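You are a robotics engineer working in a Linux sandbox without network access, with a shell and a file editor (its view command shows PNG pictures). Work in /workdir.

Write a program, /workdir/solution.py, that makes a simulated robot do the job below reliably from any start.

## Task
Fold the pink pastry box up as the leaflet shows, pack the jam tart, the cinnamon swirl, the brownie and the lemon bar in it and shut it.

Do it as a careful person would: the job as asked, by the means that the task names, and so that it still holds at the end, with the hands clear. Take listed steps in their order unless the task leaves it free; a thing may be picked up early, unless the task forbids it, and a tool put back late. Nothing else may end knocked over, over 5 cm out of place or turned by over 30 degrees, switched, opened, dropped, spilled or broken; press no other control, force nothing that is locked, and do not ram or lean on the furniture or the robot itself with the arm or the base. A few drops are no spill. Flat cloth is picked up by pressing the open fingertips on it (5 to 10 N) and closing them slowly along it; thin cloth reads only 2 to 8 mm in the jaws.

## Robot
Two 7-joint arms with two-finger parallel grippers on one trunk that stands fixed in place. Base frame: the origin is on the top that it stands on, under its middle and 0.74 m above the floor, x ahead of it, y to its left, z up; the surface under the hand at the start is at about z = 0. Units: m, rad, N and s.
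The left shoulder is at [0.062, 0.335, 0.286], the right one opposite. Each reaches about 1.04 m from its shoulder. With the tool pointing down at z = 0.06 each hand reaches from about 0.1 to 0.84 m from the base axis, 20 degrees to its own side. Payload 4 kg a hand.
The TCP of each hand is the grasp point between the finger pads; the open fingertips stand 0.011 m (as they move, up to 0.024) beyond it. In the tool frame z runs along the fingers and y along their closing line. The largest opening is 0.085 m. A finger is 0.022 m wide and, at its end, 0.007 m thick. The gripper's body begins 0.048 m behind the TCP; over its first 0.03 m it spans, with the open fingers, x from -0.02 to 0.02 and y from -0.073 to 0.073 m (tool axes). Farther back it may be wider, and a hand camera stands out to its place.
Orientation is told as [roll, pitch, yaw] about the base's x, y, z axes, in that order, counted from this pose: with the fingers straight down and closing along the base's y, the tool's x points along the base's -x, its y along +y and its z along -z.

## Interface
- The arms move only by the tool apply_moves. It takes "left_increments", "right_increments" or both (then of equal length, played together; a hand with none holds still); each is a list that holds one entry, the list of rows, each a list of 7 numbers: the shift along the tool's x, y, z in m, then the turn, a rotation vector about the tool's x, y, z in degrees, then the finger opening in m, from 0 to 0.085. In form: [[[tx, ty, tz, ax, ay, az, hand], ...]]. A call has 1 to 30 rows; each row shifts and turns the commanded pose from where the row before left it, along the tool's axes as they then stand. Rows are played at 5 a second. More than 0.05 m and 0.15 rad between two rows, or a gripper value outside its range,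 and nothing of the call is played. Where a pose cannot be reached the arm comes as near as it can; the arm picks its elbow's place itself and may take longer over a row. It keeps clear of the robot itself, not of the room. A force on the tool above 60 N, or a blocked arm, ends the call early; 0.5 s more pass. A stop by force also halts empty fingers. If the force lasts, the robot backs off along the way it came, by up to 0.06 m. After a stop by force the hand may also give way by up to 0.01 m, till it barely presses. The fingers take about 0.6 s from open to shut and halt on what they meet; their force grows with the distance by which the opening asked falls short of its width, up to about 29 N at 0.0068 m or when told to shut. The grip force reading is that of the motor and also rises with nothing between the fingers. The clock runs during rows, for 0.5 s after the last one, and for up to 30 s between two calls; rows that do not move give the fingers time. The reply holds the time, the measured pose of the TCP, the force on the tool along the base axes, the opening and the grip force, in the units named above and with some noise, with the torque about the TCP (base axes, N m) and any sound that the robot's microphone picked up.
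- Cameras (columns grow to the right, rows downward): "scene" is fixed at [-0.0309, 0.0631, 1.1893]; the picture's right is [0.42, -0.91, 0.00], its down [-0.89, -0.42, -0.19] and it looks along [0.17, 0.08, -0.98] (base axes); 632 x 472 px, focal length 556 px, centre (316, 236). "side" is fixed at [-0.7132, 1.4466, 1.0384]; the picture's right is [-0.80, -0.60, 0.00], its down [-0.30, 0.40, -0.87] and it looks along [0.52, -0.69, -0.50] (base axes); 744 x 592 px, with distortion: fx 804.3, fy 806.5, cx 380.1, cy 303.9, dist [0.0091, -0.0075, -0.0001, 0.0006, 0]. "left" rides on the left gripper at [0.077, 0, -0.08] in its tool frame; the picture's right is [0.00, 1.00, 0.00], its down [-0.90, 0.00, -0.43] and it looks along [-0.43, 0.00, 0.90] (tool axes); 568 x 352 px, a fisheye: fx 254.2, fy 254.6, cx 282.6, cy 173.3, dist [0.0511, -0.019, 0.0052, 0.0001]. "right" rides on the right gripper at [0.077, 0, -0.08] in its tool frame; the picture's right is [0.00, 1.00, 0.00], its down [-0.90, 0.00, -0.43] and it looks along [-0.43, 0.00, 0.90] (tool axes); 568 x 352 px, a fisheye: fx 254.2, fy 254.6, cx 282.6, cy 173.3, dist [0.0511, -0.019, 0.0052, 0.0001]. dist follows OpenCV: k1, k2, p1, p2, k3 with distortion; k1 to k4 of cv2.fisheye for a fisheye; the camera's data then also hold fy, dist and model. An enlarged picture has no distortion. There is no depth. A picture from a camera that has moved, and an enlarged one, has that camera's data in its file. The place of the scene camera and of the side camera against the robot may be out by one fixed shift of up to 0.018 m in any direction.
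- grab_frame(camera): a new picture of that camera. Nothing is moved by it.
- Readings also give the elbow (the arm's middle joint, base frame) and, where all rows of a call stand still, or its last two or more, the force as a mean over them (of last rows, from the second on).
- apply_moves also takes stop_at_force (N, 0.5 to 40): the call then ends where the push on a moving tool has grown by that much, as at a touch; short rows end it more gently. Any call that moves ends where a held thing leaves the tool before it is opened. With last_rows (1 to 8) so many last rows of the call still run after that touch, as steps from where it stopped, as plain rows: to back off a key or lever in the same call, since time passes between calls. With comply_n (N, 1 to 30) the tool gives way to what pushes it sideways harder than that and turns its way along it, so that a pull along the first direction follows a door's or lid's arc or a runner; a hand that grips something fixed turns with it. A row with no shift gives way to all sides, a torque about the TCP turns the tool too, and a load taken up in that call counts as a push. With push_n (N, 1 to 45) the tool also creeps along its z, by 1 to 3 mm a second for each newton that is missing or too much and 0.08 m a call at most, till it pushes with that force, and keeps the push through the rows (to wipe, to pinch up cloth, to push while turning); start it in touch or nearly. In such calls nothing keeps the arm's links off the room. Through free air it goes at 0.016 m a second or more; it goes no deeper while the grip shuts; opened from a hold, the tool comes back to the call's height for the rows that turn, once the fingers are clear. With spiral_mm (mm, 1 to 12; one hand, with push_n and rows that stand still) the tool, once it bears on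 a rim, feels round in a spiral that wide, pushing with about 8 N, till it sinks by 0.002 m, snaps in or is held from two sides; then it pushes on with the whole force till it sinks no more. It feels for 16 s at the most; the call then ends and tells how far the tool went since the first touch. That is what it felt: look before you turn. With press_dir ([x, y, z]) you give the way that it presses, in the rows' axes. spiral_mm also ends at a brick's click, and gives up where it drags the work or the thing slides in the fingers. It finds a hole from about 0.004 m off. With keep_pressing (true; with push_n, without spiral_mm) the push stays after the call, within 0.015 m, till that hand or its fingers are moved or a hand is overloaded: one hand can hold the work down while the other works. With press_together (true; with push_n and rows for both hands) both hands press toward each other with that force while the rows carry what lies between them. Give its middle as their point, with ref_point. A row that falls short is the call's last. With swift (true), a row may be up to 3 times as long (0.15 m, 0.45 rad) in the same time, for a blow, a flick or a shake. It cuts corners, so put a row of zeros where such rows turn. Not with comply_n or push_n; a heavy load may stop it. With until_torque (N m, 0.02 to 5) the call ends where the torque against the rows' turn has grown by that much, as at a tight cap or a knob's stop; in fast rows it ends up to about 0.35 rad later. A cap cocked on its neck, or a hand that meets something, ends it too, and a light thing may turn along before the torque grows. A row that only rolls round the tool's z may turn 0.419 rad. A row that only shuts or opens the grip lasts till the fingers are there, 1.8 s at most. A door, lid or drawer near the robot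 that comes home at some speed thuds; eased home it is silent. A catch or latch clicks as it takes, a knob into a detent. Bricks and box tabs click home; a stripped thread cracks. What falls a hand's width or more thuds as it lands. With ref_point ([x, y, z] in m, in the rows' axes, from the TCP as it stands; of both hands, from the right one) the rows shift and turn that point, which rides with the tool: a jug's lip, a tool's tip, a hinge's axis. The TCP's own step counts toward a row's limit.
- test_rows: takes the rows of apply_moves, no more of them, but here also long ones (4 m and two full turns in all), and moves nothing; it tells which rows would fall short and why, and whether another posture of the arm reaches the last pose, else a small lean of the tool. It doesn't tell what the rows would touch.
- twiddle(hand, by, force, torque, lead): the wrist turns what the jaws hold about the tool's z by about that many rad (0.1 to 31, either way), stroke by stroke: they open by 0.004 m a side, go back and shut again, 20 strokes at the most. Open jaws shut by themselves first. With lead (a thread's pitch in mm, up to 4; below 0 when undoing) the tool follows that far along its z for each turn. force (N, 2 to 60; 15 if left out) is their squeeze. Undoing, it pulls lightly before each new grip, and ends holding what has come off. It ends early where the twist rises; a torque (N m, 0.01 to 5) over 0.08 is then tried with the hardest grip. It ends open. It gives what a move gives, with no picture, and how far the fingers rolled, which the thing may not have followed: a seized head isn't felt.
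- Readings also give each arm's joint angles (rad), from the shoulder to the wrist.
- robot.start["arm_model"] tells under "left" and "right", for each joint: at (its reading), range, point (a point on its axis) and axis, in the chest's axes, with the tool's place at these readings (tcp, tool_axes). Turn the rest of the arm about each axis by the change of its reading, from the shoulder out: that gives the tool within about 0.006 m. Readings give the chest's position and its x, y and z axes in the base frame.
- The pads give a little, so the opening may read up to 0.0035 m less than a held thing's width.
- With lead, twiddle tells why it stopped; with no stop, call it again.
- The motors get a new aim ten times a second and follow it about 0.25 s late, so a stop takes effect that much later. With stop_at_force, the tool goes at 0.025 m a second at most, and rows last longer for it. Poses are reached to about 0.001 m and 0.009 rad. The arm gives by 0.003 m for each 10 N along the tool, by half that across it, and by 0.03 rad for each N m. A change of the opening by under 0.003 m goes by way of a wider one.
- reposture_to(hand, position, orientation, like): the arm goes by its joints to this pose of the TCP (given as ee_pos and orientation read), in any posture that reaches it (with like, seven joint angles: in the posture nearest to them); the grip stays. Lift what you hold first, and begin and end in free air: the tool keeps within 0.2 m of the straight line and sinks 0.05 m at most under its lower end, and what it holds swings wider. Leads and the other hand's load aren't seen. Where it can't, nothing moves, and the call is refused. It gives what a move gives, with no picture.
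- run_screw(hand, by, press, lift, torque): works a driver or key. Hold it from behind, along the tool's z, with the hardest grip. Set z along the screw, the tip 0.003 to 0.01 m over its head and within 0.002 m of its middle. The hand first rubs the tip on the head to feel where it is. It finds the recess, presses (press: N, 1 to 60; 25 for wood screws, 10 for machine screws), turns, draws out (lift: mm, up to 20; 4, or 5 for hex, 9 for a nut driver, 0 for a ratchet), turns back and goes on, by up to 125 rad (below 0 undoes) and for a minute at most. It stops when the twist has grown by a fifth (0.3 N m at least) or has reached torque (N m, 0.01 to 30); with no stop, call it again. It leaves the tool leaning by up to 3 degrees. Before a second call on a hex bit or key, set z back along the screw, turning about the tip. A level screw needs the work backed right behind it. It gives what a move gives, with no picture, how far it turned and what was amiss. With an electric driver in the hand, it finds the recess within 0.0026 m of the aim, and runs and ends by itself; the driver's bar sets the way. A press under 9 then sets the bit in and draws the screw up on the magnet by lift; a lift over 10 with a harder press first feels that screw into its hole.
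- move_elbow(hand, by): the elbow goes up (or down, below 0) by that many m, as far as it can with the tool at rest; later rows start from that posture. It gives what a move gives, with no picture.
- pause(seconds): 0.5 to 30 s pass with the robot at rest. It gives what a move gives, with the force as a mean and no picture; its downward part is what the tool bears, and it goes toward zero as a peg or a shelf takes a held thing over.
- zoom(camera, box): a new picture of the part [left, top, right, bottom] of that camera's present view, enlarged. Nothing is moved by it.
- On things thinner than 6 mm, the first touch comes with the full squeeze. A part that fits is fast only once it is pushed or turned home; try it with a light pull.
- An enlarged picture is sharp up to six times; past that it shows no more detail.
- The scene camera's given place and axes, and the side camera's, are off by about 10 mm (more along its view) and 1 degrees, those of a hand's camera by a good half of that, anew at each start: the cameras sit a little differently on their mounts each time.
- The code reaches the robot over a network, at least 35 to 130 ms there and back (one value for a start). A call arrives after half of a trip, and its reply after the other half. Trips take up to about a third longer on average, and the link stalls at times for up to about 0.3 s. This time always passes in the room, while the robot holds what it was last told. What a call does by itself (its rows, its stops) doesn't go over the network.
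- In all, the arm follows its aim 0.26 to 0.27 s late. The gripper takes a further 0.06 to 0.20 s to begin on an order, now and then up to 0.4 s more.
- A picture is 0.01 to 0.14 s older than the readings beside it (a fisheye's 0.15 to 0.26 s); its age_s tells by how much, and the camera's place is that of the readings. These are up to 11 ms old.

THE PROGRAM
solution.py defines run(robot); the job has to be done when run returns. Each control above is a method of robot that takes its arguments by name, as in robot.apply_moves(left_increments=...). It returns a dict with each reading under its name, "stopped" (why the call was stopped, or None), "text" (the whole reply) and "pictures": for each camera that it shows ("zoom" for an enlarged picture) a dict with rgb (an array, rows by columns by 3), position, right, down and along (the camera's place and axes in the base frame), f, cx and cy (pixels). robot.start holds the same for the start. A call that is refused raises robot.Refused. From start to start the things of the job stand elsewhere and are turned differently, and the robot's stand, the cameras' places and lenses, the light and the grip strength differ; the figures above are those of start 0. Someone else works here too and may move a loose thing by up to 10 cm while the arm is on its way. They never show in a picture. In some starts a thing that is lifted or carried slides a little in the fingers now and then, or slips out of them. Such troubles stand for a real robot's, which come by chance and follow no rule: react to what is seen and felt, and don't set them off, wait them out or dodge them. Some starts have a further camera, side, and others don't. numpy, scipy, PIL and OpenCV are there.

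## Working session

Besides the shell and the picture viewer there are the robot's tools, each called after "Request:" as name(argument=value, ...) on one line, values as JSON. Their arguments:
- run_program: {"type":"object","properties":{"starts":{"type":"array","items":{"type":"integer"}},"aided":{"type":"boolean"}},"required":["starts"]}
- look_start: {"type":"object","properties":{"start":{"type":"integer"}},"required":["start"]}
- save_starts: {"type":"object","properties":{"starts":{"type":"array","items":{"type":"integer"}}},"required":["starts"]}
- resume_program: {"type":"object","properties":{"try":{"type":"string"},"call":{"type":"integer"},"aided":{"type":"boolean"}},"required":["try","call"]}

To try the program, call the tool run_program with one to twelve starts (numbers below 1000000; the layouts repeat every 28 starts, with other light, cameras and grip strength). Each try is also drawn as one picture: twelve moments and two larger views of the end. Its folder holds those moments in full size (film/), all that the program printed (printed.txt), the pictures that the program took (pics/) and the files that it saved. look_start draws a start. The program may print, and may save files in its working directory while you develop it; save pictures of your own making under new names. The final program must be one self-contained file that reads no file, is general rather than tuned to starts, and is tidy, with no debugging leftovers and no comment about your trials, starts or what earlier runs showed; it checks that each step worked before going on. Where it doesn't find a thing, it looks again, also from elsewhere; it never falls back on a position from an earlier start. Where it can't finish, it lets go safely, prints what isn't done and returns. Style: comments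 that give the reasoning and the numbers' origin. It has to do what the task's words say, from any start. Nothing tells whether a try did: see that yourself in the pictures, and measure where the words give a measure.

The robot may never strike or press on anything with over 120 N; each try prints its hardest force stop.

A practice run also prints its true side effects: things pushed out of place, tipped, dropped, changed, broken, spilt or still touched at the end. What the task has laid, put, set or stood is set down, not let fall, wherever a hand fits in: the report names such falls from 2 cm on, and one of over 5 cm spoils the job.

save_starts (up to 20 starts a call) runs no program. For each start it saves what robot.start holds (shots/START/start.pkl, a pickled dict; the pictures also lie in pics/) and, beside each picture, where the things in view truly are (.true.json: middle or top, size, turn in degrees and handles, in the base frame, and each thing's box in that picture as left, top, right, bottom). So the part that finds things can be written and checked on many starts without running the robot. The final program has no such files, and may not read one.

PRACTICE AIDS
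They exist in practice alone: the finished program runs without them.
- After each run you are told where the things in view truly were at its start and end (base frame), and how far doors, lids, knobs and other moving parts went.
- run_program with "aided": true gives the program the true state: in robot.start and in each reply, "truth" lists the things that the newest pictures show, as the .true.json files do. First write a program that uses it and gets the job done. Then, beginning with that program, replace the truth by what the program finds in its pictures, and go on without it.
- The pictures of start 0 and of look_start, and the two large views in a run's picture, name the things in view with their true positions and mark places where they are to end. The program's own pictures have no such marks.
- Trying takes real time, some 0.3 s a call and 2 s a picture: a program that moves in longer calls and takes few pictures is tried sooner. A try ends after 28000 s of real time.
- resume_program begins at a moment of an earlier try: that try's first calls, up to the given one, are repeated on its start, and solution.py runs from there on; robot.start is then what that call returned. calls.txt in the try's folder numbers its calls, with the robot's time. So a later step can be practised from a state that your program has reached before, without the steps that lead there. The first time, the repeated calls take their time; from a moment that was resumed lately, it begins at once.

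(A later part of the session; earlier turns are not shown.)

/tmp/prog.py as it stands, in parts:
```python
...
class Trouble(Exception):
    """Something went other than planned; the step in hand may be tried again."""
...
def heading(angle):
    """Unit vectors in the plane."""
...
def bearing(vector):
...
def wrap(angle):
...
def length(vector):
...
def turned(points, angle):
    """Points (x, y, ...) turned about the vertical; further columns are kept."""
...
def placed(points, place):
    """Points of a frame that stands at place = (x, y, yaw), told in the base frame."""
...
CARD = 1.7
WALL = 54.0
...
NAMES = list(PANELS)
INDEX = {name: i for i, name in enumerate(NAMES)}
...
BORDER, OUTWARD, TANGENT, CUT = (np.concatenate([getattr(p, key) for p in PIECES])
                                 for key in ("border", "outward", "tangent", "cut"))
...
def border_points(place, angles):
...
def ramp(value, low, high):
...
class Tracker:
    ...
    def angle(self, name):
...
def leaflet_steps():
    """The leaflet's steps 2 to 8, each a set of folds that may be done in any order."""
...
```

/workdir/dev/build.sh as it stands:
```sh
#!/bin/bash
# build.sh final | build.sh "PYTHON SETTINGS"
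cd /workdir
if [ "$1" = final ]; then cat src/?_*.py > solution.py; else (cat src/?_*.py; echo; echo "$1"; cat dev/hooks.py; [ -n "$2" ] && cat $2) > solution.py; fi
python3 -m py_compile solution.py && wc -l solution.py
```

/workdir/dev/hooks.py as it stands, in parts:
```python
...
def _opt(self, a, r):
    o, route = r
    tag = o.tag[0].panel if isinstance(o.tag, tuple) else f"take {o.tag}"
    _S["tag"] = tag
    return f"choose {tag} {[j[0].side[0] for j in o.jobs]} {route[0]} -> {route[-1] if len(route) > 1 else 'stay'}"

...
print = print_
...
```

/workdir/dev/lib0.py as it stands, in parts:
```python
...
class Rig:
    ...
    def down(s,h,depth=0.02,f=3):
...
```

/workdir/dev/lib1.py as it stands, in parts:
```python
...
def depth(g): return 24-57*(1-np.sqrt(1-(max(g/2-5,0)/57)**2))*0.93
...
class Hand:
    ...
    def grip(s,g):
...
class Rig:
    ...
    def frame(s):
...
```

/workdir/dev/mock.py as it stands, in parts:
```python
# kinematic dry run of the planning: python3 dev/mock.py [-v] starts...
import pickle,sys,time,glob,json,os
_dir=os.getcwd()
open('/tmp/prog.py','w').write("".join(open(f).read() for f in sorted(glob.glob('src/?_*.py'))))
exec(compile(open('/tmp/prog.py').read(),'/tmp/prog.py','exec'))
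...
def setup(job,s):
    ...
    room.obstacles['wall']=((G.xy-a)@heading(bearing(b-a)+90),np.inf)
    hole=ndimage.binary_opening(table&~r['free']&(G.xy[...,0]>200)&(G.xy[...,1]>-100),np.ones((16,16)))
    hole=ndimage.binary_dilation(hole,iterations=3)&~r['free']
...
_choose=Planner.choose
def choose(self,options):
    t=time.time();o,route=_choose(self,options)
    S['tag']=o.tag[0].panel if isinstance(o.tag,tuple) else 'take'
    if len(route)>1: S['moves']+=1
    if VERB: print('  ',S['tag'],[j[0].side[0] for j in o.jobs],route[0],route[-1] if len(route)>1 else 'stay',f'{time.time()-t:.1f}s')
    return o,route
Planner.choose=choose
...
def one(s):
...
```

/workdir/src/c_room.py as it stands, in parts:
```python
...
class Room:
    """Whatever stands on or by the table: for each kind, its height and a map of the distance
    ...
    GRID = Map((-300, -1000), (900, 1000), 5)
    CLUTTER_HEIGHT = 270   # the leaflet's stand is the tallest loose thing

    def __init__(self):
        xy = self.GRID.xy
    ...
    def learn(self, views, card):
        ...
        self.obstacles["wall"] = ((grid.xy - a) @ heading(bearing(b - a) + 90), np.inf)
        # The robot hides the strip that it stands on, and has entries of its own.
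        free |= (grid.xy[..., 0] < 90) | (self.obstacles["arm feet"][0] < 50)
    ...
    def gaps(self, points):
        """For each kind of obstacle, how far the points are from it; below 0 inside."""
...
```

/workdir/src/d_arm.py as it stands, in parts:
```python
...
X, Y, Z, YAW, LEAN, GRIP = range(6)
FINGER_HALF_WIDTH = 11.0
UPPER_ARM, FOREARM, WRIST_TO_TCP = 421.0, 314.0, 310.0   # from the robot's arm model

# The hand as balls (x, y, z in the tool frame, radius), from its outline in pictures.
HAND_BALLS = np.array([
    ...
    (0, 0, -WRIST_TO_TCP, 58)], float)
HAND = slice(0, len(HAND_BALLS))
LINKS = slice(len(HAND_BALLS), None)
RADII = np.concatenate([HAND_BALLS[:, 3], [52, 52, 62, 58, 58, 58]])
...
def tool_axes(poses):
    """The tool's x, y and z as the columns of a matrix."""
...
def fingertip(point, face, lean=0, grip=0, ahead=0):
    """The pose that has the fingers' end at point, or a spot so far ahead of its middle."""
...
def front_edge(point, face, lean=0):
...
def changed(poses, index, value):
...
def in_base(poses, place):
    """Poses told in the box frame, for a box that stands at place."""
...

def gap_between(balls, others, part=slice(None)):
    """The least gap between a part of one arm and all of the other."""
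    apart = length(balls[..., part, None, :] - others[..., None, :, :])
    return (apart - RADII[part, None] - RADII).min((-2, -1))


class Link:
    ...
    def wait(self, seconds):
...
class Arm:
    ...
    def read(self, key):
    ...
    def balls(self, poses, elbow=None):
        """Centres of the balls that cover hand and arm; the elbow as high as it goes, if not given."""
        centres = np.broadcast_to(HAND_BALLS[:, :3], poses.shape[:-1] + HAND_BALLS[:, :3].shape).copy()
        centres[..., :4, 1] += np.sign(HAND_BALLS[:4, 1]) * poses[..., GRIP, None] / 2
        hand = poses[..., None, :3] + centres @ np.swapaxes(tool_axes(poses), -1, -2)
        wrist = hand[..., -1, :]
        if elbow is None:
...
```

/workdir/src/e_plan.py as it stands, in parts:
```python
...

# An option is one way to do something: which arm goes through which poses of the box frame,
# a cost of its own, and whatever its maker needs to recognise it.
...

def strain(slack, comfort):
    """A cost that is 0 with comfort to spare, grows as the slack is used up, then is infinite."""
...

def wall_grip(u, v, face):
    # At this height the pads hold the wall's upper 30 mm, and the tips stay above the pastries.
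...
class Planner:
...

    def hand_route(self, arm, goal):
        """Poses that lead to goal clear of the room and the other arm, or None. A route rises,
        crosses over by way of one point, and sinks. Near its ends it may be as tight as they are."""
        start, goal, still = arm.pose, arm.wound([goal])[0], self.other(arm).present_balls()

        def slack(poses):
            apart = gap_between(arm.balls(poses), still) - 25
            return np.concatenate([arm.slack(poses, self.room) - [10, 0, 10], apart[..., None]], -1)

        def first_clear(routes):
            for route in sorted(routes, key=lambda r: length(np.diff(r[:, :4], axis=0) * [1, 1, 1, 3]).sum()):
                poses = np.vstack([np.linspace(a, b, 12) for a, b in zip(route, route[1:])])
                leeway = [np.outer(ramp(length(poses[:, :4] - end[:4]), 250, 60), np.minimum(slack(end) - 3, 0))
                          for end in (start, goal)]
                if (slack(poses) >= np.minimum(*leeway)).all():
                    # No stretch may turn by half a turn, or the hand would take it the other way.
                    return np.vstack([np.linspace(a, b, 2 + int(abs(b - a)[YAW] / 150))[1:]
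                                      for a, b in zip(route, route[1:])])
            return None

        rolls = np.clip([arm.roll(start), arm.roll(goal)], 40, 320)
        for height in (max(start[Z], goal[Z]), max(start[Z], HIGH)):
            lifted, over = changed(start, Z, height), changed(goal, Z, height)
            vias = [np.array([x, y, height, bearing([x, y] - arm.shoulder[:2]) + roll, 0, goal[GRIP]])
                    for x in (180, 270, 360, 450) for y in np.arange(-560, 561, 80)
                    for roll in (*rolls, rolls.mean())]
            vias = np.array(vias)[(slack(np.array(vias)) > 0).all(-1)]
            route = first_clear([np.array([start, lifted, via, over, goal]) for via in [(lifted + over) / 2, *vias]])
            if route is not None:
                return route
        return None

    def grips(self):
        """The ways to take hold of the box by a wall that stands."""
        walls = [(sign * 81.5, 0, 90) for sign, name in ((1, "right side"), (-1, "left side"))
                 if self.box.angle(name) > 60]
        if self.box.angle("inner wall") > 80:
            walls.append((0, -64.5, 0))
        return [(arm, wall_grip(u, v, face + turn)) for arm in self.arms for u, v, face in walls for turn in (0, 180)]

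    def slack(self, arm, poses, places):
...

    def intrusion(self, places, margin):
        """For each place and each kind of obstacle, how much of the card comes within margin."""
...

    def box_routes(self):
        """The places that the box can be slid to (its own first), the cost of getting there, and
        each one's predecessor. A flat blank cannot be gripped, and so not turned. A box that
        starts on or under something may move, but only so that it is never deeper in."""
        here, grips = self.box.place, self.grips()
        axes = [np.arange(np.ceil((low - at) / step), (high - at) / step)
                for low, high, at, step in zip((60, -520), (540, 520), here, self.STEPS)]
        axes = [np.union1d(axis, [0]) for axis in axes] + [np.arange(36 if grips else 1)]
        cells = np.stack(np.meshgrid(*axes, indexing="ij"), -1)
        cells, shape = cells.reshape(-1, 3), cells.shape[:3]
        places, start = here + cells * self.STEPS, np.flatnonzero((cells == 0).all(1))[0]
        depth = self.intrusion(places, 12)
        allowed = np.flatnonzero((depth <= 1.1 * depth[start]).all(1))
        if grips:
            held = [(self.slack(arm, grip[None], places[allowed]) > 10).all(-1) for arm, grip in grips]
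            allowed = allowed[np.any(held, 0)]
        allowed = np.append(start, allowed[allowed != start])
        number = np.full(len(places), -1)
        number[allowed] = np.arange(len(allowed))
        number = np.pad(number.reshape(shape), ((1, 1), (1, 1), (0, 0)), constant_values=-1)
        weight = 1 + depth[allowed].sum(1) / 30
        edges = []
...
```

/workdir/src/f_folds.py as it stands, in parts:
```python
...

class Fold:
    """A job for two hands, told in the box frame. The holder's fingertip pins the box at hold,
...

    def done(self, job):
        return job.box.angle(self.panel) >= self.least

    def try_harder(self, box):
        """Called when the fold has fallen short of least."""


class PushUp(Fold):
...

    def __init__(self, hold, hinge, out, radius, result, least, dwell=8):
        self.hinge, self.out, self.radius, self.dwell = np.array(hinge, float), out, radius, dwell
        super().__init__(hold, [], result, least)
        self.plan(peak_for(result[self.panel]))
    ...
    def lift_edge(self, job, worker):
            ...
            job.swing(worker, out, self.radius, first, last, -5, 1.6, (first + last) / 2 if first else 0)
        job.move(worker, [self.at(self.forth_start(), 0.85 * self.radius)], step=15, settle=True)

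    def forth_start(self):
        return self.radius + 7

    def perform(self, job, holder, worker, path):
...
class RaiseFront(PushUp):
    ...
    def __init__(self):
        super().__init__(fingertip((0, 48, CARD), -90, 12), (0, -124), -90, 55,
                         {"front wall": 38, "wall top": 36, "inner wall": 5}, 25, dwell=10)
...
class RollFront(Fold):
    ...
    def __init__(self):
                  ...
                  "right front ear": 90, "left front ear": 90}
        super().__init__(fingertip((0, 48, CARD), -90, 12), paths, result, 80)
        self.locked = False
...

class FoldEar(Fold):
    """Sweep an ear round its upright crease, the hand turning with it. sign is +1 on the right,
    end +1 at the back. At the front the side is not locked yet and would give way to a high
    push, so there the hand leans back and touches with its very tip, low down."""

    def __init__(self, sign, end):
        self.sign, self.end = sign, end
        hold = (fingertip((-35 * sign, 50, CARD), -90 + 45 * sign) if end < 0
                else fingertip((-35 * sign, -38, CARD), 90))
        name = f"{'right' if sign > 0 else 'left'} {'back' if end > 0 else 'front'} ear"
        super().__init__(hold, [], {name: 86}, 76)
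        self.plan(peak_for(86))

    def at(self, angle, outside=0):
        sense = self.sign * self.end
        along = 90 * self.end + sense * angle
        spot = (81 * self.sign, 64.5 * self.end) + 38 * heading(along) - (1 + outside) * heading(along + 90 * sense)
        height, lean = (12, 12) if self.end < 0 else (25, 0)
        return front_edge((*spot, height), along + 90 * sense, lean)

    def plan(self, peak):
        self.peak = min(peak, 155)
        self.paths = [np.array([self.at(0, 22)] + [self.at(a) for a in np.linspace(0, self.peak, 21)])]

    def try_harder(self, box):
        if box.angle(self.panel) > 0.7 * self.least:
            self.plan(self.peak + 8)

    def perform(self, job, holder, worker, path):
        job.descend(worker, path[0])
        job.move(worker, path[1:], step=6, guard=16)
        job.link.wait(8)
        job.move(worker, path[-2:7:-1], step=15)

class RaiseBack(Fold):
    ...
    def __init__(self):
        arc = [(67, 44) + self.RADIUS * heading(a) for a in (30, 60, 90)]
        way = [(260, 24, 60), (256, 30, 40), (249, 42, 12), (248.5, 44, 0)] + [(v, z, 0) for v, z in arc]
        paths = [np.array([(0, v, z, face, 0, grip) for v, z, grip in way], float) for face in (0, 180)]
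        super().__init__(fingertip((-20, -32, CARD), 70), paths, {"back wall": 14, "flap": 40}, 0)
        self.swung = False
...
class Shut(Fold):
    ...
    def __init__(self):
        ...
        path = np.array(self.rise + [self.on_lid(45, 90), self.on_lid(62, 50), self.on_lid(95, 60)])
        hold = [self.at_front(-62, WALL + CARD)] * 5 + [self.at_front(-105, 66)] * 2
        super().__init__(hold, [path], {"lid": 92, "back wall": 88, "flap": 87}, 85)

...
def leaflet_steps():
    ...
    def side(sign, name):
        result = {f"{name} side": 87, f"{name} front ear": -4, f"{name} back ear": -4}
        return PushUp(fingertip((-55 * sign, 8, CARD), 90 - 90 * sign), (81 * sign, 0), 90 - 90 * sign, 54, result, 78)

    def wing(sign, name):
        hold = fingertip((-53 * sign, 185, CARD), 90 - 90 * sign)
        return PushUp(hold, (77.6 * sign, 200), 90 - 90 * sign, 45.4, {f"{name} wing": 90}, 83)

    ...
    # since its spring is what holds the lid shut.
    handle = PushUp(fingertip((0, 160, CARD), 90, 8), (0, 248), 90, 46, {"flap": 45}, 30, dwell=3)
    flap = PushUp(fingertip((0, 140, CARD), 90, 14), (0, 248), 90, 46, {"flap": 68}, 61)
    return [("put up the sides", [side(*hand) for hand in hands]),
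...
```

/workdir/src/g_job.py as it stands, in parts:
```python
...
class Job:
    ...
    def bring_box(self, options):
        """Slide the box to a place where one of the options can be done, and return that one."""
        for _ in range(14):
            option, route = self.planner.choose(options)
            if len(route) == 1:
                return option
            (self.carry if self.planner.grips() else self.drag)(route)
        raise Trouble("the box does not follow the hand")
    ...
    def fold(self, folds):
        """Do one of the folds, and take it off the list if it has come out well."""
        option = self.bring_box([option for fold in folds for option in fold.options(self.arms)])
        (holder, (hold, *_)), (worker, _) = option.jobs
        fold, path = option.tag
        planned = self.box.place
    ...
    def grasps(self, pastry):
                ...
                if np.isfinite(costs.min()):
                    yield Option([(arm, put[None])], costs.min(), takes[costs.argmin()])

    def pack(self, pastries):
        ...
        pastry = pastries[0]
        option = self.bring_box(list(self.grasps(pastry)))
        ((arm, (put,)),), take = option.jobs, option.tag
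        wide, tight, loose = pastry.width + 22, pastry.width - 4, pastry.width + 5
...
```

```bash
cd /workdir
python3 - <<'EOF'
import re
s=open('src/d_arm.py').read()
old=s[s.index("# The hand as balls"):s.index("HAND = slice")]
s=s.replace(old,'''# The hand as balls, from its outline in pictures: x, y and z in the tool frame, the radius, and
# how far y grows with the opening.
HAND_BALLS = np.array(
    [(0, side * y, z, radius, side * share) for side in (1, -1) for y, z, radius, share in
     ((2, 11, 13, 0.5), (16, -21, 16, 0.35), (30, -41, 18, 0.3), (44, -63, 19, 0.14), (26, -85, 22, 0))]
    + [(x, y, z, radius, 0) for x, y, z, radius in
       ((-32, 0, -102, 25), (77, 0, -99, 24), (50, 22, -151, 31), (50, -22, -151, 31), (0, 0, -130, 41),
        (0, 0, -170, 41), (0, 0, -210, 42), (0, 0, -250, 46), (0, 0, -WRIST_TO_TCP, 58))])
''')
s=s.replace('''def gap_between(balls, others, part=slice(None)):
    """The least gap between a part of one arm and all of the other."""
    apart = length(balls[..., part, None, :] - others[..., None, :, :])
    return (apart - RADII[part, None] - RADII).min((-2, -1))
''','''def flipped(poses):
    """The same fingers in the same place, with the camera on their other side."""
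    return np.asarray(poses) * [1, 1, 1, 1, -1, 1] + [0, 0, 0, 180, 0, 0]


def hand_balls(poses):
    centres = HAND_BALLS[:, :3] + (poses[..., GRIP, None] * HAND_BALLS[:, 4])[..., None] * [0, 1, 0]
    return poses[..., None, :3] + centres @ np.swapaxes(tool_axes(poses), -1, -2)


def gap_between(balls, others, part=slice(None)):
    """The least gap between a part of one arm and the other; the links may be left out of both."""
    radii = RADII[:balls.shape[-2]]
    apart = length(balls[..., part, None, :] - others[..., None, :, :])
    return (apart - radii[part, None] - radii).min((-2, -1))
''')
old=s[s.index("        centres = np.broadcast_to(HAND_BALLS"):s.index("        wrist = hand[..., -1, :]")]
s=s.replace(old,"        hand = hand_balls(poses)\n")
open('src/d_arm.py','w').write(s)

s=open('src/c_room.py').read()
s=s.replace('''    CLUTTER_HEIGHT = 270   # the leaflet's stand is the tallest loose thing
''','''    CLUTTER_HEIGHT = 270   # the leaflet's stand is the tallest loose thing
    ROBOT = ("mast", "mast foot", "arm feet")   # flat card slides under these
''')
s=s.replace('''        # The robot hides the strip''','''        self.obstacles["near edge"] = (grid.xy[..., 0] - np.sort(corners[:, 0])[1], CARD)
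        # The robot hides the strip''')
open('src/c_room.py','w').write(s)

s=open('src/e_plan.py').read()
old=s[s.index("# An option is one way"):s.index("def strain")]
s=s.replace(old,'''# An option is one way to do something, in the box frame: an arm and its poses; the runs of poses
# that the other arm may choose from to keep step; the fold angles that the card passes through;
# a cost of its own; and whatever its maker needs to recognise it.
Option = collections.namedtuple("Option", "arm poses holds angles cost tag")


''')
old=s[s.index("    def intrusion"):s.index("    def box_routes")]
s=s.replace(old,'''    def intrusion(self, places, margin, angles, under_robot=True):
        """For each place and each kind of obstacle, how much of the card comes within margin."""
        outline = border_points((0, 0, 0), angles)[CUT][::3]
        counts = outline[:, 2] > (4 if under_robot else -np.inf)
        parts = [[(np.maximum(margin - gap, 0) * (counts if kind in Room.ROBOT else 1)).sum(-1)
                  for kind, gap in self.room.gaps(placed(outline, part[:, None]))]
                 for part in np.array_split(places, len(places) // 3000 + 1)]
        return np.hstack(parts).T

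''')
s=s.replace("depth = self.intrusion(places, 12)","depth = self.intrusion(places, 10, self.box.angles)")
s=s.replace("weight = 1 + depth[allowed].sum(1) / 30","weight = 1 + self.intrusion(places[allowed], 20, self.box.angles, under_robot=False).sum(1) ** 0.5 / 8")
old=s[s.index("    def choose"):s.index("    def leg")]
s=s.replace(old,'''    def best_at(self, options, places, trip, spare):
        """The cheapest way, among options and places: cost, option, run of holds, place's number."""
        for place in self.failed:
            trip = trip + 300 * ((length((places - place)[:, :2]) < 50) & (abs(wrap(places[:, 2] - place[2])) < 25))
        best = (np.inf,)
        for option in options:
            cost, other = trip + option.cost, self.other(option.arm)
            live = np.flatnonzero(cost < best[0])
            # The places are tried in batches, cheapest first, as long as one may still win.
            for batch in np.array_split(live[cost[live].argsort()], len(live) // 400 + 1):
                batch = batch[cost[batch] < best[0]]
                cost[batch] += strain(self.slack(option.arm, option.poses, places[batch]) - spare, self.COMFORT)
                cost[batch] += np.where(self.intrusion(places[batch], 4 + spare, option.angles).any(1), np.inf, 0)
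                for hold in option.holds:
                    batch = batch[cost[batch] < best[0]]
                    total = cost[batch]
                    if hold is not None:
                        total += strain(self.slack(other, np.unique(hold, axis=0), places[batch]) - spare, self.COMFORT)
                        # The fold has seen to the gap between the hands; here the links count.
                        live = total < best[0]
                        a, b = (arm.balls(in_base(poses, places[batch[live], None]))
                                for arm, poses in ((option.arm, option.poses), (other, hold)))
                        apart = np.minimum(gap_between(a, b, LINKS), gap_between(b, a, LINKS)).min(1, keepdims=True)
                        total[live] += strain(apart - spare, 45)
                    if total.min(initial=np.inf) < best[0]:
                        best = (total.min(), option, hold, batch[total.argmin()])
        return best

    def choose(self, options):
        """The best option, its run of holds, and the box's route: one place if it can stay."""
        here = self.box.place[None]
        stay = self.best_at(options, here, np.zeros(1), 0)
        if stay[0] < self.TRIP:
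            return *stay[1:3], here
        places, trip, before = self.box_routes()
        trip += 3 * self.intrusion(places, 25, self.box.angles, under_robot=False).sum(1) ** 0.5
        trip[0] = np.inf
        # A new place must be roomier than the present one need be, for the box never lands just so.
        move = self.best_at(options, places, np.where(trip < stay[0], trip, np.inf), 6)
        if np.isinf(min(stay[0], move[0])):
            raise Trouble("there is no place on the table where the arms can do it")
        if stay[0] <= move[0]:
            return *stay[1:3], here
        route = [move[3]]
        while route[-1] != 0:
            route.append(before[route[-1]])
        route = places[route[::-1]]
        route[:, 2] = route[0, 2] + np.append(0, np.cumsum(wrap(np.diff(route[:, 2]))))
        return *move[1:3], route

''')
open('src/e_plan.py','w').write(s)

s=open('src/f_folds.py').read()
old=s[s.index("class Fold:"):s.index("    def done(self, job):")]
s=s.replace(old,'''def holds_at(*spots):
    """Ways to stand a fingertip on one of the spots of the card."""
    return [fingertip((*spot, CARD), face, lean)[None]
            for spot in spots for lean in (0, 12, -12) for face in range(0, 360, 45)]


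class Fold:
    """A job for two hands, told in the box frame. The holder's fingertip pins the box as one of
    holds has it, in line with the worker's push, or the blank would spin. Each of paths is one
    way for the worker. result has the angles to expect; the first is checked against least."""

    HOLD_FORCE = 15   # with friction of 0.4 to 0.5 on both faces, this bears the worker's 5 N twice over

    def __init__(self, holds, paths, result, least):
        self.holds, self.paths, self.result, self.least = holds, paths, result, least
        self.panel = next(iter(result))

    def options(self, job):
        """Both hands hover, the holder sinks, the worker sinks, works and rises, the holder rises.
        Holds are left out in which the hand would touch the worker or a wall that stands."""
        angles, height = job.box.angles, job.hover_height()
        walls = border_points((0, 0, 0), angles)
        walls = walls[walls[:, 2] > 20]
        angles[INDEX[self.panel]] = max(angles[INDEX[self.panel]], 25)
        for path in self.paths:
            first, last = changed(path[[0, -1]], Z, height)
            work, holds = np.array([first, first, *path, last, last]), []
            few = np.r_[0, 1, np.linspace(2, len(path) + 1, 7).round().astype(int), -2, -1]
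            for hold in self.holds:
                run = hold[np.minimum(np.arange(-2, len(work) - 2).clip(0), len(hold) - 1)]
                run[[0, -1], Z] = height
                balls = hand_balls(run)
                to_walls = (length(balls[1, :, None] - walls) - RADII[HAND, None]).min(initial=np.inf)
                if gap_between(balls, hand_balls(work)).min() > 2 and (to_walls > 3 or len(hold) > 1):
                    holds.append(run[few])
            for arm in job.arms:
                yield Option(arm, work[few], holds, angles, 0, (self, path))

''')
s=s.replace('''    def __init__(self, hold, hinge, out, radius, result, least, dwell=8):''','''    def __init__(self, holds, hinge, out, radius, result, least, dwell=8):''')
s=s.replace("super().__init__(hold, [], result, least)","super().__init__(holds, [], result, least)")
s=s.replace('''self.at(self.forth_start(), 0.85 * self.radius)], step=15, settle=True)

    def forth_start(self):
        return self.radius + 7
''','''self.at(self.radius + 7, 0.85 * self.radius)], step=15, settle=True)
''')
s=s.replace("super().__init__(fingertip((0, 48, CARD), -90, 12), (0, -124)","super().__init__(holds_at((0, 48)), (0, -124)")
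s=s.replace("super().__init__(fingertip((0, 48, CARD), -90, 12), paths","super().__init__(holds_at((0, 48)), paths")
old=s[s.index("        hold = (fingertip((-35 * sign, 50"):s.index("        name = f\"{'right'")]
s=s.replace(old,"")
s=s.replace("super().__init__(hold, [], {name: 86}, 76)","super().__init__(holds_at((-38 * sign, 50 if end < 0 else -36)), [], {name: 86}, 76)")
s=s.replace('''        self.paths = [np.array([self.at(0, 22)] + [self.at(a) for a in np.linspace(0, self.peak, 21)])]
''','''        sweep = [self.at(a) for a in np.linspace(0, self.peak, 21)]
        path = np.array([self.at(0, 22), *sweep, *sweep[-2:6:-1]])
        self.paths = [path, flipped(path)]
''')
s=s.replace('''        job.move(worker, path[1:], step=6, guard=16)
        job.link.wait(8)
        job.move(worker, path[-2:7:-1], step=15)''','''        job.move(worker, path[1:22], step=6, guard=16)
        job.link.wait(8)
        job.move(worker, path[22:], step=15)''')
s=s.replace("super().__init__(fingertip((-20, -32, CARD), 70), paths","super().__init__(holds_at((0, -30)), paths")
s=s.replace('''for a in (30, 60, 90)]
        way = [(260''','''for a in (30, 60, 90, 45, 0)]
        way = [(260''')
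s=s.replace('''hold = [self.at_front(-62, WALL + CARD)] * 5 + [self.at_front(-105, 66)] * 2
        super().__init__(hold, [path]''','''hold = np.array([self.at_front(-62, WALL + CARD)] * len(self.rise) + [self.at_front(-105, 66)])
        super().__init__([hold], [path]''')
s=s.replace("PushUp(fingertip((-55 * sign, 8, CARD), 90 - 90 * sign), (81","PushUp(holds_at((-58 * sign, 0), (-42 * sign, 0)), (81")
s=s.replace('''        hold = fingertip((-53 * sign, 185, CARD), 90 - 90 * sign)
        return PushUp(hold,''','''        return PushUp(holds_at((-55 * sign, 190), (-42 * sign, 190)),''')
s=s.replace("PushUp(fingertip((0, 160, CARD), 90, 8),","PushUp(holds_at((0, 160)),")
s=s.replace("PushUp(fingertip((0, 140, CARD), 90, 14),","PushUp(holds_at((0, 140)),")
open('src/f_folds.py','w').write(s)

s=open('src/g_job.py').read()
s=s.replace('''and return that one."""
        for _ in range(14):
            option, route = self.planner.choose(options)
            if len(route) == 1:
                return option''','''and return that one
        with its run of holds."""
        for _ in range(14):
            option, holds, route = self.planner.choose(options)
            if len(route) == 1:
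                return option, holds''')
s=s.replace('''        option = self.bring_box([option for fold in folds for option in fold.options(self.arms)])
        (holder, (hold, *_)), (worker, _) = option.jobs
''','''        option, holds = self.bring_box([option for fold in folds for option in fold.options(self)])
        worker, holder, hold = option.arm, self.planner.other(option.arm), holds[1]
''')
s=s.replace("yield Option([(arm, put[None])], costs.min(), takes[costs.argmin()])","poses = np.array([put, changed(put, Z, self.hover_height())])\n                    yield Option(arm, poses, [None], self.box.angles, costs.min(), takes[costs.argmin()])")
s=s.replace('''        option = self.bring_box(list(self.grasps(pastry)))
        ((arm, (put,)),), take = option.jobs, option.tag''','''        option, _ = self.bring_box(list(self.grasps(pastry)))
        arm, put, take = option.arm, option.poses[0], option.tag''')
open('src/g_job.py','w').write(s)

s=open('dev/mock.py').read()
s=s.replace("o,route=_choose(self,options)","o,h,route=_choose(self,options)").replace("return o,route","return o,h,route")
s=s.replace("[j[0].side[0] for j in o.jobs],","o.arm.side[0],o.poses[1][3:5],None if h is None else h[1][[0,1,3,4]],")
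s=s.replace("    hole=ndimage.binary_opening","    room.obstacles['near edge']=(G.xy[...,0]+70,CARD)\n    hole=ndimage.binary_opening")
open('dev/mock.py','w').write(s)
s=open('dev/hooks.py').read()
s=s.replace("    o, route = r\n","    o, h, route = r\n").replace("{[j[0].side[0] for j in o.jobs]}","{o.arm.side[0]} {o.poses[1][3:5]} hold {None if h is None else h[1][[0, 1, 3, 4]]}")
open('dev/hooks.py','w').write(s)
EOF
OMP_NUM_THREADS=1 timeout 500 python3 dev/mock.py -v 4 2>&1 | tail -60
```

```text
--- 4
   left side l [360.   0.] [ 58.   0. 225.   0.] [197.  54. -91.] [337.  14. -91.] 0.8s
   left side l [360.   0.] [58.  0. 90.  0.] [312.  16. -91.] stay 0.1s
   right side l [180.   0.] [-47.   0.   0.  12.] [312.  16. -91.] [232.  76. -11.] 2.1s
   right side l [180.   0.] [-47.   0.   0.  12.] [232.  76. -11.] stay 0.0s
   left front ear r [180. -12.] [ 38.  50. 180.   0.] [232.  76. -11.] [332. 116.  19.] 2.4s
While trying to fold in the front ears: the right hand has no clear way.
   left front ear r [180. -12.] [ 38.  50. 180.   0.] [232.  76. -11.] [332. 116.  19.] 2.3s
While trying to fold in the front ears: the right hand has no clear way.
   left front ear r [180. -12.] [ 38.  50. 180.   0.] [232.  76. -11.] [332. 116.  19.] 2.6s
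While trying to fold in the front ears: the right hand has no clear way.
   left front ear r [180. -12.] [ 38.  50. 180.   0.] [232.  76. -11.] [332. 116.  19.] 2.4s
While trying to fold in the front ears: the right hand has no clear way.
Not done: fold in the front ears; raise the front wall; lock the inner wall; fold in the back ears; get hold of the lid; raise the back wall; fold the lid's wings; fold the lid's flap; pack the pastries; shut the lid.
    {'rows': 472, 'calls': 63, 'pics': 9, 'moves': 6} 18s []
```

```bash
cd /workdir && python3 - <<'EOF'
s=open('src/e_plan.py').read()
old=s[s.index("    def hand_route"):s.index("    def grips")]
s=s.replace(old,'''    def hand_route(self, arm, goal):
        """Poses that lead to goal clear of the room and the other arm, or None. The way is sought
        on a grid of place, height and roll, never lower than its ends, and then pulled straight.
        Near its ends it may be as tight as they are."""
        start, goal, still = arm.pose, arm.wound([goal])[0], self.other(arm).present_balls()

        def slack(poses):
            apart = gap_between(arm.balls(poses), still) - 25
            return np.concatenate([arm.slack(poses, self.room) - [10, 0, 10], apart[..., None]], -1)

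        tight = np.minimum(slack(np.array([start, goal])) - 4, 0)

        def clear(a, b):
            poses = np.linspace(a, b, 3 + int(length((b - a)[:4]) / 15))
            near = ramp(length(poses[:, None, :4] - [start[:4], goal[:4]]), 200, 60)
            return (slack(poses) >= (near[..., None] * tight).min(1)).all()

        route = [start, goal]
        if not clear(start, goal):
            low = min(start[Z], goal[Z], HIGH)
            axes = (np.arange(120, 541, 35), np.arange(-680, 681, 40), (low, (low + HIGH) / 2, HIGH),
                    np.arange(30, 331, 25), [0], [goal[GRIP]])
            nodes = np.stack(np.meshgrid(*axes, indexing="ij"), -1)[..., 0, 0, :].astype(float)
            nodes[..., YAW] += bearing(nodes[..., :3] - arm.shoulder)
            free = np.array([(slack(part) > 8).all(-1) for part in nodes])
            nodes = nodes[free]
            ends = [next((i for i in length(nodes[:, :4] - end[:4]).argsort()[:60] if clear(end, nodes[i])), None)
                    for end in (start, goal)]
            if None in ends:
                return None
            cost, before = cheapest_ways(free, np.ones(len(nodes)), (1, 1, 2, 1), ends[0])
            if np.isinf(cost[ends[1]]):
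                return None
            rest, route = [*nodes[way_to(ends[1], before)], goal], [start]
            while rest:
                skip = next((k for k in range(len(rest) - 1, 0, -1) if clear(route[-1], rest[k])), 0)
                route.append(rest[skip])
                rest = rest[skip + 1:]
        # No stretch may turn by half a turn, or the hand would take it the other way.
        return np.vstack([np.linspace(a, b, 2 + int(abs(b - a)[YAW] / 150))[1:] for a, b in zip(route, route[1:])])

''')
s=s.replace('''def wall_grip(''','''def cheapest_ways(free, weight, steps, start, ring=False):
    """Dijkstra's search over the free cells of a grid, which are numbered in their order. steps
    has the cost of a step along each axis; with ring, the last axis joins up. Returns each
    cell's cost from start, and its predecessor."""
    number = np.where(free, free.cumsum().reshape(free.shape) - 1, -1)
    number = np.pad(number, [(0, 1)] * (free.ndim - 1) + [(0, 0 if ring else 1)], constant_values=-1)
    edges = []
    for move in itertools.product((-1, 0, 1), repeat=free.ndim):
        beside = np.roll(number, move, range(free.ndim))
        pairs = (number >= 0) & (beside >= 0) & (0 < np.count_nonzero(move) <= 2)
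        edges.append((number[pairs], beside[pairs], weight[beside[pairs]] * length(np.multiply(move, steps))))
    sources, targets, costs = (np.concatenate(column) for column in zip(*edges))
    graph = coo_matrix((costs, (sources, targets)), (len(weight),) * 2).tocsr()
    return dijkstra(graph, indices=start, return_predecessors=True)


def way_to(cell, before):
    way = [cell]
    while before[way[0]] >= 0:
        way.insert(0, before[way[0]])
    return way


def wall_grip(''')
old=s[s.index("    def box_routes"):s.index("    def best_at")]
s=s.replace(old,'''    def box_routes(self):
        """The places that the box can be slid to, the cost of getting there, and each one's
        predecessor. A flat blank cannot be gripped, and so not turned. A box that starts on or
        under something may move, but only so that it is never deeper in."""
        here, angles, grips = self.box.place, self.box.angles, self.grips()
        axes = [np.arange(np.ceil((low - at) / step), (high - at) / step)
                for low, high, at, step in zip((60, -520), (540, 520), here, self.STEPS)]
        axes = [np.union1d(axis, [0]) for axis in axes] + [np.arange(36 if grips else 1)]
        cells = np.stack(np.meshgrid(*axes, indexing="ij"), -1)
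        places, start = here + cells * self.STEPS, (cells == 0).all(-1)
        depth = self.intrusion(places.reshape(-1, 3), 10, angles)
        free = (depth <= 1.1 * depth[start.ravel()]).all(1).reshape(start.shape)
        if grips:
            free[free] = np.any([(self.slack(arm, grip[None], places[free]) > 10).all(-1) for arm, grip in grips], 0)
        free |= start
        weight = 1 + self.intrusion(places[free], 20, angles, under_robot=False).sum(1) ** 0.5 / 8
        cost, before = cheapest_ways(free, weight, (2, 2, 2.5), start[free].argmax(), ring=bool(grips))
        return places[free], np.where(cost > 0, cost + self.TRIP, np.inf), before

''')
s=s.replace("        trip[0] = np.inf\n","")
s=s.replace('''        route = [move[3]]
        while route[-1] != 0:
            route.append(before[route[-1]])
        route = places[route[::-1]]
''','''        route = places[way_to(move[3], before)]
''')
open('src/e_plan.py','w').write(s)
EOF
OMP_NUM_THREADS=1 timeout 500 python3 dev/mock.py -v 4 2>&1 | tail -60
```

```text
--- 4
   left side l [360.   0.] [ 58.   0. 225.   0.] [197.  54. -91.] [337.  14. -91.] 0.9s
   left side l [360.   0.] [58.  0. 90.  0.] [312.  16. -91.] stay 0.1s
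   right side l [180.   0.] [-47.   0.   0.  12.] [312.  16. -91.] [232.  76. -11.] 2.0s
   right side l [180.   0.] [-47.   0.   0.  12.] [232.  76. -11.] stay 0.0s
   left front ear r [180. -12.] [ 38.  50. 180.   0.] [232.  76. -11.] [332. 116.  19.] 2.3s
   left front ear r [180. -12.] [ 38.  50. 180.   0.] [332. 116.  19.] stay 0.1s
   right front ear l [-180.   12.] [-43.  50. 180. -12.] [332. 116.  19.] [332.  56.  39.] 2.2s
   right front ear l [-180.   12.] [-43.  50. 180. -12.] [332.  56.  39.] stay 0.0s
   front wall r [90.  0.] [-5. 48.  0. 12.] [332.  56.  39.] stay 0.0s
   inner wall r [180.   0.] [  4.  52. 225.  12.] [332.  56.  39.] stay 0.0s
While trying to fold in the back ears: there is no place on the table where the arms can do it.
While trying to fold in the back ears: there is no place on the table where the arms can do it.
While trying to fold in the back ears: there is no place on the table where the arms can do it.
While trying to fold in the back ears: there is no place on the table where the arms can do it.
Not done: fold in the back ears; get hold of the lid; raise the back wall; fold the lid's wings; fold the lid's flap; pack the pastries; shut the lid.
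    {'rows': 1034, 'calls': 145, 'pics': 25, 'moves': 4} 45s []
```

```bash
cd /workdir && cat > dev/gaps.py <<'EOF'
import glob,sys
exec("".join(open(f).read() for f in sorted(glob.glob('src/?_*.py'))))
np.set_printoptions(precision=0,suppress=True,linewidth=200)
ang=np.zeros(len(NAMES))
for what,folds in leaflet_steps():
    fo=folds[0]
    walls=border_points((0,0,0),ang);walls=walls[walls[:,2]>20]
    spots={tuple(np.round(h[0,:2]+24*tool_axes(h[0])[:2,2])) for h in fo.holds}
    if 'ear' in fo.panel: spots=[(u,v) for u in(-55,-45,-35,-20) for v in ((50,30) if 'front' in fo.panel else (-40,-25,-10,10,30))]
    for pi,path in enumerate(fo.paths):
        work=hand_balls(np.array([changed(path[0],Z,150),*path,changed(path[-1],Z,150)]))
        for sp in spots:
            o=[]
            for h in holds_at(sp):
                b=hand_balls(h);g=gap_between(b,work).min();w=(length(b[0,:,None]-walls)-RADII[HAND,None]).min(initial=99)
                if g>2 and w>3:o.append(f'{h[0,3]:.0f}/{h[0,4]:.0f}:{min(g,w):.0f}')
            print(fo.panel,pi,np.array(sp),len(o),' '.join(o[:10]))
    for f in folds:
        for n,a in f.result.items(): ang[INDEX[n]]=a
EOF
python3 dev/gaps.py
```

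```text
right side 0 [-42.   0.] 7 0/12:16 45/12:18 90/12:10 270/12:10 315/12:18 90/-12:3 270/-12:3
right side 0 [-58.   0.] 14 0/0:3 45/0:3 90/0:3 270/0:3 315/0:3 0/12:32 45/12:33 90/12:23 270/12:23 315/12:33
right front ear 0 [-55  50] 6 0/0:12 180/0:12 180/12:13 225/12:3 0/-12:13 45/-12:3
right front ear 0 [-55  30] 1 0/0:3
right front ear 0 [-45  50] 11 0/0:19 45/0:3 180/0:18 225/0:3 315/0:3 0/12:9 180/12:5 225/12:10 0/-12:5 45/-12:10
right front ear 0 [-45  30] 2 0/12:9 180/-12:9
right front ear 0 [-35  50] 10 0/0:11 180/0:11 270/0:4 315/0:12 0/12:19 225/12:8 270/12:4 45/-12:8 90/-12:4 180/-12:19
right front ear 0 [-35  30] 4 0/12:19 270/12:4 90/-12:4 180/-12:10
right front ear 0 [-20  50] 10 270/0:11 315/0:9 0/12:14 225/12:10 270/12:17 315/12:17 45/-12:10 90/-12:7 135/-12:5 180/-12:14
right front ear 0 [-20  30] 4 0/12:5 270/12:17 315/12:17 180/-12:4
right front ear 1 [-55  50] 5 0/0:12 180/0:6 225/12:3 0/-12:13 45/-12:3
right front ear 1 [-55  30] 1 0/0:3
right front ear 1 [-45  50] 9 0/0:19 45/0:3 225/0:3 315/0:3 0/12:9 225/12:10 0/-12:5 45/-12:10 180/-12:9
right front ear 1 [-45  30] 2 0/12:9 180/-12:9
right front ear 1 [-35  50] 9 0/0:11 270/0:4 315/0:12 0/12:19 225/12:8 270/12:4 45/-12:8 90/-12:4 180/-12:17
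right front ear 1 [-35  30] 4 0/12:19 270/12:4 90/-12:3 180/-12:5
right front ear 1 [-20  50] 10 270/0:11 315/0:9 0/12:14 225/12:10 270/12:17 315/12:17 45/-12:9 90/-12:7 135/-12:2 180/-12:7
right front ear 1 [-20  30] 3 0/12:5 270/12:17 315/12:17
front wall 0 [ 0. 48.] 6 0/12:17 180/12:17 225/12:32 270/12:32 315/12:32 90/-12:10
inner wall 0 [ 0. 48.] 2 225/12:4 315/12:4
inner wall 1 [ 0. 48.] 2 225/12:4 315/12:4
right back ear 0 [-55 -40] 0 
right back ear 0 [-55 -25] 0 
right back ear 0 [-55 -10] 0 
right back ear 0 [-55  10] 0 
right back ear 0 [-55  30] 0 
right back ear 0 [-45 -40] 0 
right back ear 0 [-45 -25] 0 
right back ear 0 [-45 -10] 1 0/12:6
right back ear 0 [-45  10] 1 0/12:7
right back ear 0 [-45  30] 1 0/12:3
right back ear 0 [-35 -40] 0 
right back ear 0 [-35 -25] 0 
right back ear 0 [-35 -10] 1 0/12:6
right back ear 0 [-35  10] 0 
right back ear 0 [-35  30] 0 
right back ear 0 [-20 -40] 0 
right back ear 0 [-20 -25] 1 90/12:8
right back ear 0 [-20 -10] 0 
right back ear 0 [-20  10] 0 
right back ear 0 [-20  30] 0 
right back ear 1 [-55 -40] 0 
right back ear 1 [-55 -25] 0 
right back ear 1 [-55 -10] 0 
right back ear 1 [-55  10] 0 
right back ear 1 [-55  30] 0 
right back ear 1 [-45 -40] 0 
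right back ear 1 [-45 -25] 0 
right back ear 1 [-45 -10] 1 0/12:6
right back ear 1 [-45  10] 1 0/12:7
right back ear 1 [-45  30] 1 0/12:3
right back ear 1 [-35 -40] 0 
right back ear 1 [-35 -25] 0 
right back ear 1 [-35 -10] 1 0/12:6
right back ear 1 [-35  10] 0 
right back ear 1 [-35  30] 0 
right back ear 1 [-20 -40] 0 
right back ear 1 [-20 -25] 1 90/12:8
right back ear 1 [-20 -10] 0 
right back ear 1 [-20  10] 0 
right back ear 1 [-20  30] 0 
flap 0 [  0. 160.] 5 0/12:14 45/12:25 90/12:23 135/12:25 180/12:14
back wall 0 [  0. -30.] 2 90/12:3 270/-12:3
back wall 1 [  0. -30.] 2 90/12:3 270/-12:3
right wing 0 [-42. 190.] 8 0/12:12 45/12:6 90/12:9 270/12:4 315/12:7 90/-12:4 135/-12:4 270/-12:6
right wing 0 [-55. 190.] 0 
flap 0 [  0. 140.] 5 0/12:13 45/12:18 90/12:22 135/12:18 180/12:13
```

```bash
cd /workdir && python3 - <<'EOF'
s=open('src/f_folds.py').read()
s=s.replace('''        walls = border_points((0, 0, 0), angles)
''','''        walls = border_points((0, 0, 0), changed(angles, [INDEX["back wall"], INDEX["lid"]], 0))
''')
old=s[s.index("                if gap_between(balls, hand_balls(work))"):s.index("            for arm in job.arms:")]
s=s.replace(old,'''                gap = min(gap_between(balls, hand_balls(work)).min(), to_walls if len(hold) == 1 else np.inf)
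                if gap > 0:
                    holds.append((5 * max(0, 10 - gap), run[few]))
''')
old=s[s.index("class FoldEar"):s.index("    def try_harder(self, box):\n        if box.angle(self.panel) > 0.7 * self.least:\n            self.plan(self.peak + 8)")]
s=s.replace(old,'''class FoldEar(Fold):
    """Sweep an ear round its upright crease. sign is +1 on the right, end +1 at the back. At the
    front the side is not locked yet and would give way to a high push, so there the hand turns
    with the ear, leans back and touches with its very tip, low down. At the back the fingers
    reach in only so far that their joints pass over the ear, and may face any way."""

    def __init__(self, sign, end):
        self.sign, self.end = sign, end
        name = f"{'right' if sign > 0 else 'left'} {'back' if end > 0 else 'front'} ear"
        spots = [(-45, 50), (-25, 50)] if end < 0 else [(-45, 10), (-45, -12), (-22, -25)]
        super().__init__(holds_at(*np.multiply(spots, (sign, 1))), [], {name: 86}, 76)
        self.plan(peak_for(86))

    def at(self, angle, face, outside=0):
        sense = self.sign * self.end
        along = 90 * self.end + sense * angle
        push = along + 90 * sense
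        spot = (81 * self.sign, 64.5 * self.end) + 38 * heading(along) - (1 + outside) * heading(push)
        if face is None:
            return front_edge((*spot, 12), push, 12)
        girth = abs(heading(push - face)) @ (FINGER_HALF_WIDTH, 13)   # the shut fingers are 22 by 26
        return fingertip((*(spot - girth * heading(push)), 26), face)

    def plan(self, peak):
        self.peak, self.paths = min(peak, 155), []
        for face in [None] if self.end < 0 else range(0, 180, 45):
            sweep = [self.at(angle, face) for angle in np.linspace(0, self.peak, 21)]
            path = np.array([self.at(0, face, 22), *sweep, *sweep[-2:6:-1]])
            self.paths += [path, flipped(path)]

''')
s=s.replace("super().__init__(holds_at((0, 48)), paths","super().__init__(holds_at((0, 55)), paths")
s=s.replace("super().__init__(holds_at((0, 48)), (0, -124)","super().__init__(holds_at((0, 55)), (0, -124)")
s=s.replace("holds_at((0, -30))","holds_at((0, -30), (-25, -25), (25, -25))")
open('src/f_folds.py','w').write(s)
s=open('src/e_plan.py').read()
s=s.replace('''                for hold in option.holds:
                    batch = batch[cost[batch] < best[0]]
                    total = cost[batch]
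''','''                for extra, hold in option.holds:
                    batch = batch[cost[batch] < best[0]]
                    total = cost[batch] + extra
''')
s=s.replace("the runs of poses\n# that the other arm may choose from to keep step;","the runs of poses,\n# each with a cost, that the other arm may keep step with;")
open('src/e_plan.py','w').write(s)
s=open('src/g_job.py').read()
s=s.replace("[None], self.box.angles","[(0, None)], self.box.angles")
open('src/g_job.py','w').write(s)
EOF
OMP_NUM_THREADS=1 timeout 500 python3 dev/mock.py -v 4 2>&1 | tail -40
```

```text
--- 4
   left side l [360.   0.] [58. -5. 90. 12.] [197.  54. -91.] [337.  14. -91.] 1.2s
   left side l [360.   0.] [58. -5. 90. 12.] [312.  16. -91.] stay 0.2s
   right side l [180.   0.] [-47.   0.   0.  12.] [312.  16. -91.] [232.  76. -11.] 2.9s
   right side l [180.   0.] [-47.   0.   0.  12.] [232.  76. -11.] stay 0.0s
   right front ear r [  0. -12.] [-40.  50.   0. -12.] [232.  76. -11.] stay 0.6s
   left front ear r [180. -12.] [ 30.  50. 180.  12.] [232.  76. -11.] [292. 116.   9.] 8.3s
   left front ear r [180. -12.] [ 30.  50. 180.  12.] [292. 116.   9.] stay 0.2s
   front wall r [90.  0.] [  5.  55. 180.  12.] [292. 116.   9.] stay 0.1s
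   inner wall r [180.   0.] [  4.  59. 225.  12.] [292. 116.   9.] stay 0.0s
   right back ear l [135.   0.] [-22. -30.  90.  12.] [292. 116.   9.] [292.  36.  19.] 7.9s
   right back ear l [180.   0.] [-22. -30.  90.  12.] [292.  36.  19.] stay 0.5s
   left back ear l [180.   0.] [ 22. -30.  90.  12.] [292.  36.  19.] [312. -24.  19.] 7.1s
   left back ear l [0. 0.] [ 22. -30.  90.  12.] [312. -24.  19.] stay 0.3s
   flap l [270.   0.] [ -4. 156.  45.  12.] [312. -24.  19.] [232. -24. -61.] 5.1s
   flap l [270.   0.] [ -4. 156.  45.  12.] [232. -24. -61.] stay 0.0s
   back wall r [0. 0.] [-25. -30. 270. -12.] [232. -24. -61.] stay 0.1s
   right wing r [180.   0.] [-55. 185.  90.  12.] [232. -24. -61.] stay 0.3s
   left wing l [360.   0.] [ 47. 190. 180.  12.] [232. -24. -61.] stay 0.1s
   flap l [270.   0.] [ -4. 136.  45.  12.] [232. -24. -61.] stay 0.0s
   take l [165.   0.] None [232. -24. -61.] stay 0.0s
   take l [165.   0.] None [232. -24. -61.] stay 0.0s
   take l [100.   0.] None [232. -24. -61.] stay 0.0s
   take l [223.   0.] None [232. -24. -61.] stay 0.0s
   lid r [-90.  12.] [ -0. -78.  90.  12.] [232. -24. -61.] [212. -64. -71.] 3.8s
   lid r [-90.  12.] [ -0. -78.  90.  12.] [212. -64. -71.] stay 0.0s
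The box is folded, packed and shut.
    {'rows': 2544, 'calls': 341, 'pics': 63, 'moves': 7} 51s []
```

```bash
cd /workdir && dev/build.sh "USE_TRUTH=2.5" && (OMP_NUM_THREADS=1 nohup python3 dev/mock.py > /tmp/mock_all.txt 2>&1 &) ; sleep 1
```

```text
1769 solution.py
```

Request:
run_program(starts=[4], aided=true)

```text
start 4: the program ran to its end; ended at 635 s after 297 calls; force stops 0; side effects: none; picture: runs/039_start4/film.png
truly, at the start (base frame, m): pink pastry box middle [0.197, 0.054, 0.001], turned -91.0 degrees; jam tart middle [0.215, -0.234, 0.017], turned -68.0 degrees; pink pastry box inside top [0.198, 0.054, 0.002], turned -91.0 degrees; cinnamon swirl middle [0.25, -0.31, 0.017], turned -28.0 degrees; brownie middle [0.302, -0.2, 0.017], turned -60.0 degrees; lemon bar middle [0.336, -0.276, 0.017], turned -148.0 degrees; pink pastry box right lid wing middle [0.384, -0.047, 0.001], turned to 0.0 degrees (shut 90.0, open 0.0); pink pastry box right back ear middle [0.289, -0.055, 0.001], turned to 0.0 degrees (shut 90.0, open 0.0); pink pastry box lid middle [0.382, 0.051, 0.001], turned to 0.0 degrees (shut 90.0, open 0.0); pink pastry box back wall middle [0.291, 0.053, 0.001], turned to -0.0 degrees (shut 90.0, open 0.0); pink pastry box lid flap middle [0.468, 0.05, 0.001], turned to 0.0 degrees (shut 90.0, open 0.0); pink pastry box right side middle [0.196, -0.054, 0.001], turned to -0.0 degrees (shut 90.0, open 0.0); pink pastry box left lid wing middle [0.386, 0.15, 0.001], turned to 0.0 degrees (shut 90.0, open 0.0); serving slate middle [0.275, -0.254, 0.004], turned -68.0 degrees; pink pastry box left back ear middle [0.292, 0.16, 0.001], turned to 0.0 degrees (shut 90.0, open 0.0); pink pastry box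 right front ear middle [0.102, -0.053, 0.001], turned to -0.0 degrees (shut 90.0, open 0.0)
truly, at the end (base frame, m): pink pastry box middle [0.393, -0.002, 0.001], turned 38.0 degrees; jam tart middle [0.215, -0.234, 0.017], turned -68.0 degrees; pink pastry box inside top [0.392, -0.001, 0.002], turned 38.0 degrees; cinnamon swirl middle [0.25, -0.31, 0.017], turned -28.0 degrees; brownie middle [0.302, -0.2, 0.017], turned -60.0 degrees; lemon bar middle [0.336, -0.276, 0.017], turned -148.0 degrees; pink pastry box inner wall middle [0.45, -0.076, 0.062], turned to -0.1 degrees (shut 90.0, open 0.0); pink pastry box wall top middle [0.459, -0.087, 0.037], turned to 81.2 degrees (shut 90.0, open 0.0); pink pastry box right front ear middle [0.477, -0.022, 0.03], turned to 85.7 degrees (shut 90.0, open 0.0); pink pastry box front wall middle [0.447, -0.072, 0.018], turned to 38.8 degrees (shut 90.0, open 0.0); pink pastry box left front ear middle [0.391, -0.089, 0.03], turned to 84.1 degrees (shut 90.0, open 0.0); pink pastry box right side middle [0.459, 0.049, 0.028], turned to 84.5 degrees (shut 90.0, open 0.0); pink pastry box right back ear middle [0.402, 0.123, 0.028], turned to -0.4 degrees (shut 90.0, open 0.0); pink pastry box back wall middle [0.335, 0.073, 0.001], turned to 0.0 degrees (shut 90.0, open 0.0); pink pastry box left side middle [0.327, -0.053, 0.028], turned to 84.9 degrees (shut 90.0, open 0.0); pink pastry box left back ear middle [0.269, 0.021, 0.028], turned to -0.4 degrees (shut 90.0, open 0.0)
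truly, parts that move: pink pastry box right lid wing turns from 90 (shut) to 0 (open) degrees: 0 at the start, 0 to 0.2 on the way, 0.2 at the end; pink pastry box right back ear turns from 90 (shut) to 0 (open) degrees: 0 at the start, -9.5 to 0.2 on the way, -0.4 at the end; pink pastry box lid turns from 90 (shut) to 0 (open) degrees: 0 at the start, -0.2 to 0.1 on the way, -0.1 at the end; pink pastry box back wall turns from 90 (shut) to 0 (open) degrees: -0 at the start, -0.4 to 0.3 on the way, 0 at the end; pink pastry box lid flap turns from 90 (shut) to 0 (open) degrees: 0 at the start, 0 to 0 on the way, 0 at the end; pink pastry box right side turns from 90 (shut) to 0 (open) degrees: -0 at the start, -0 to 142.4 on the way, 84.5 at the end; pink pastry box left lid wing turns from 90 (shut) to 0 (open) degrees: 0 at the start, 0 to 0.1 on the way, 0.1 at the end; pink pastry box left back ear turns from 90 (shut) to 0 (open) degrees: 0 at the start, -10.9 to 0.3 on the way, -0.4 at the end
```

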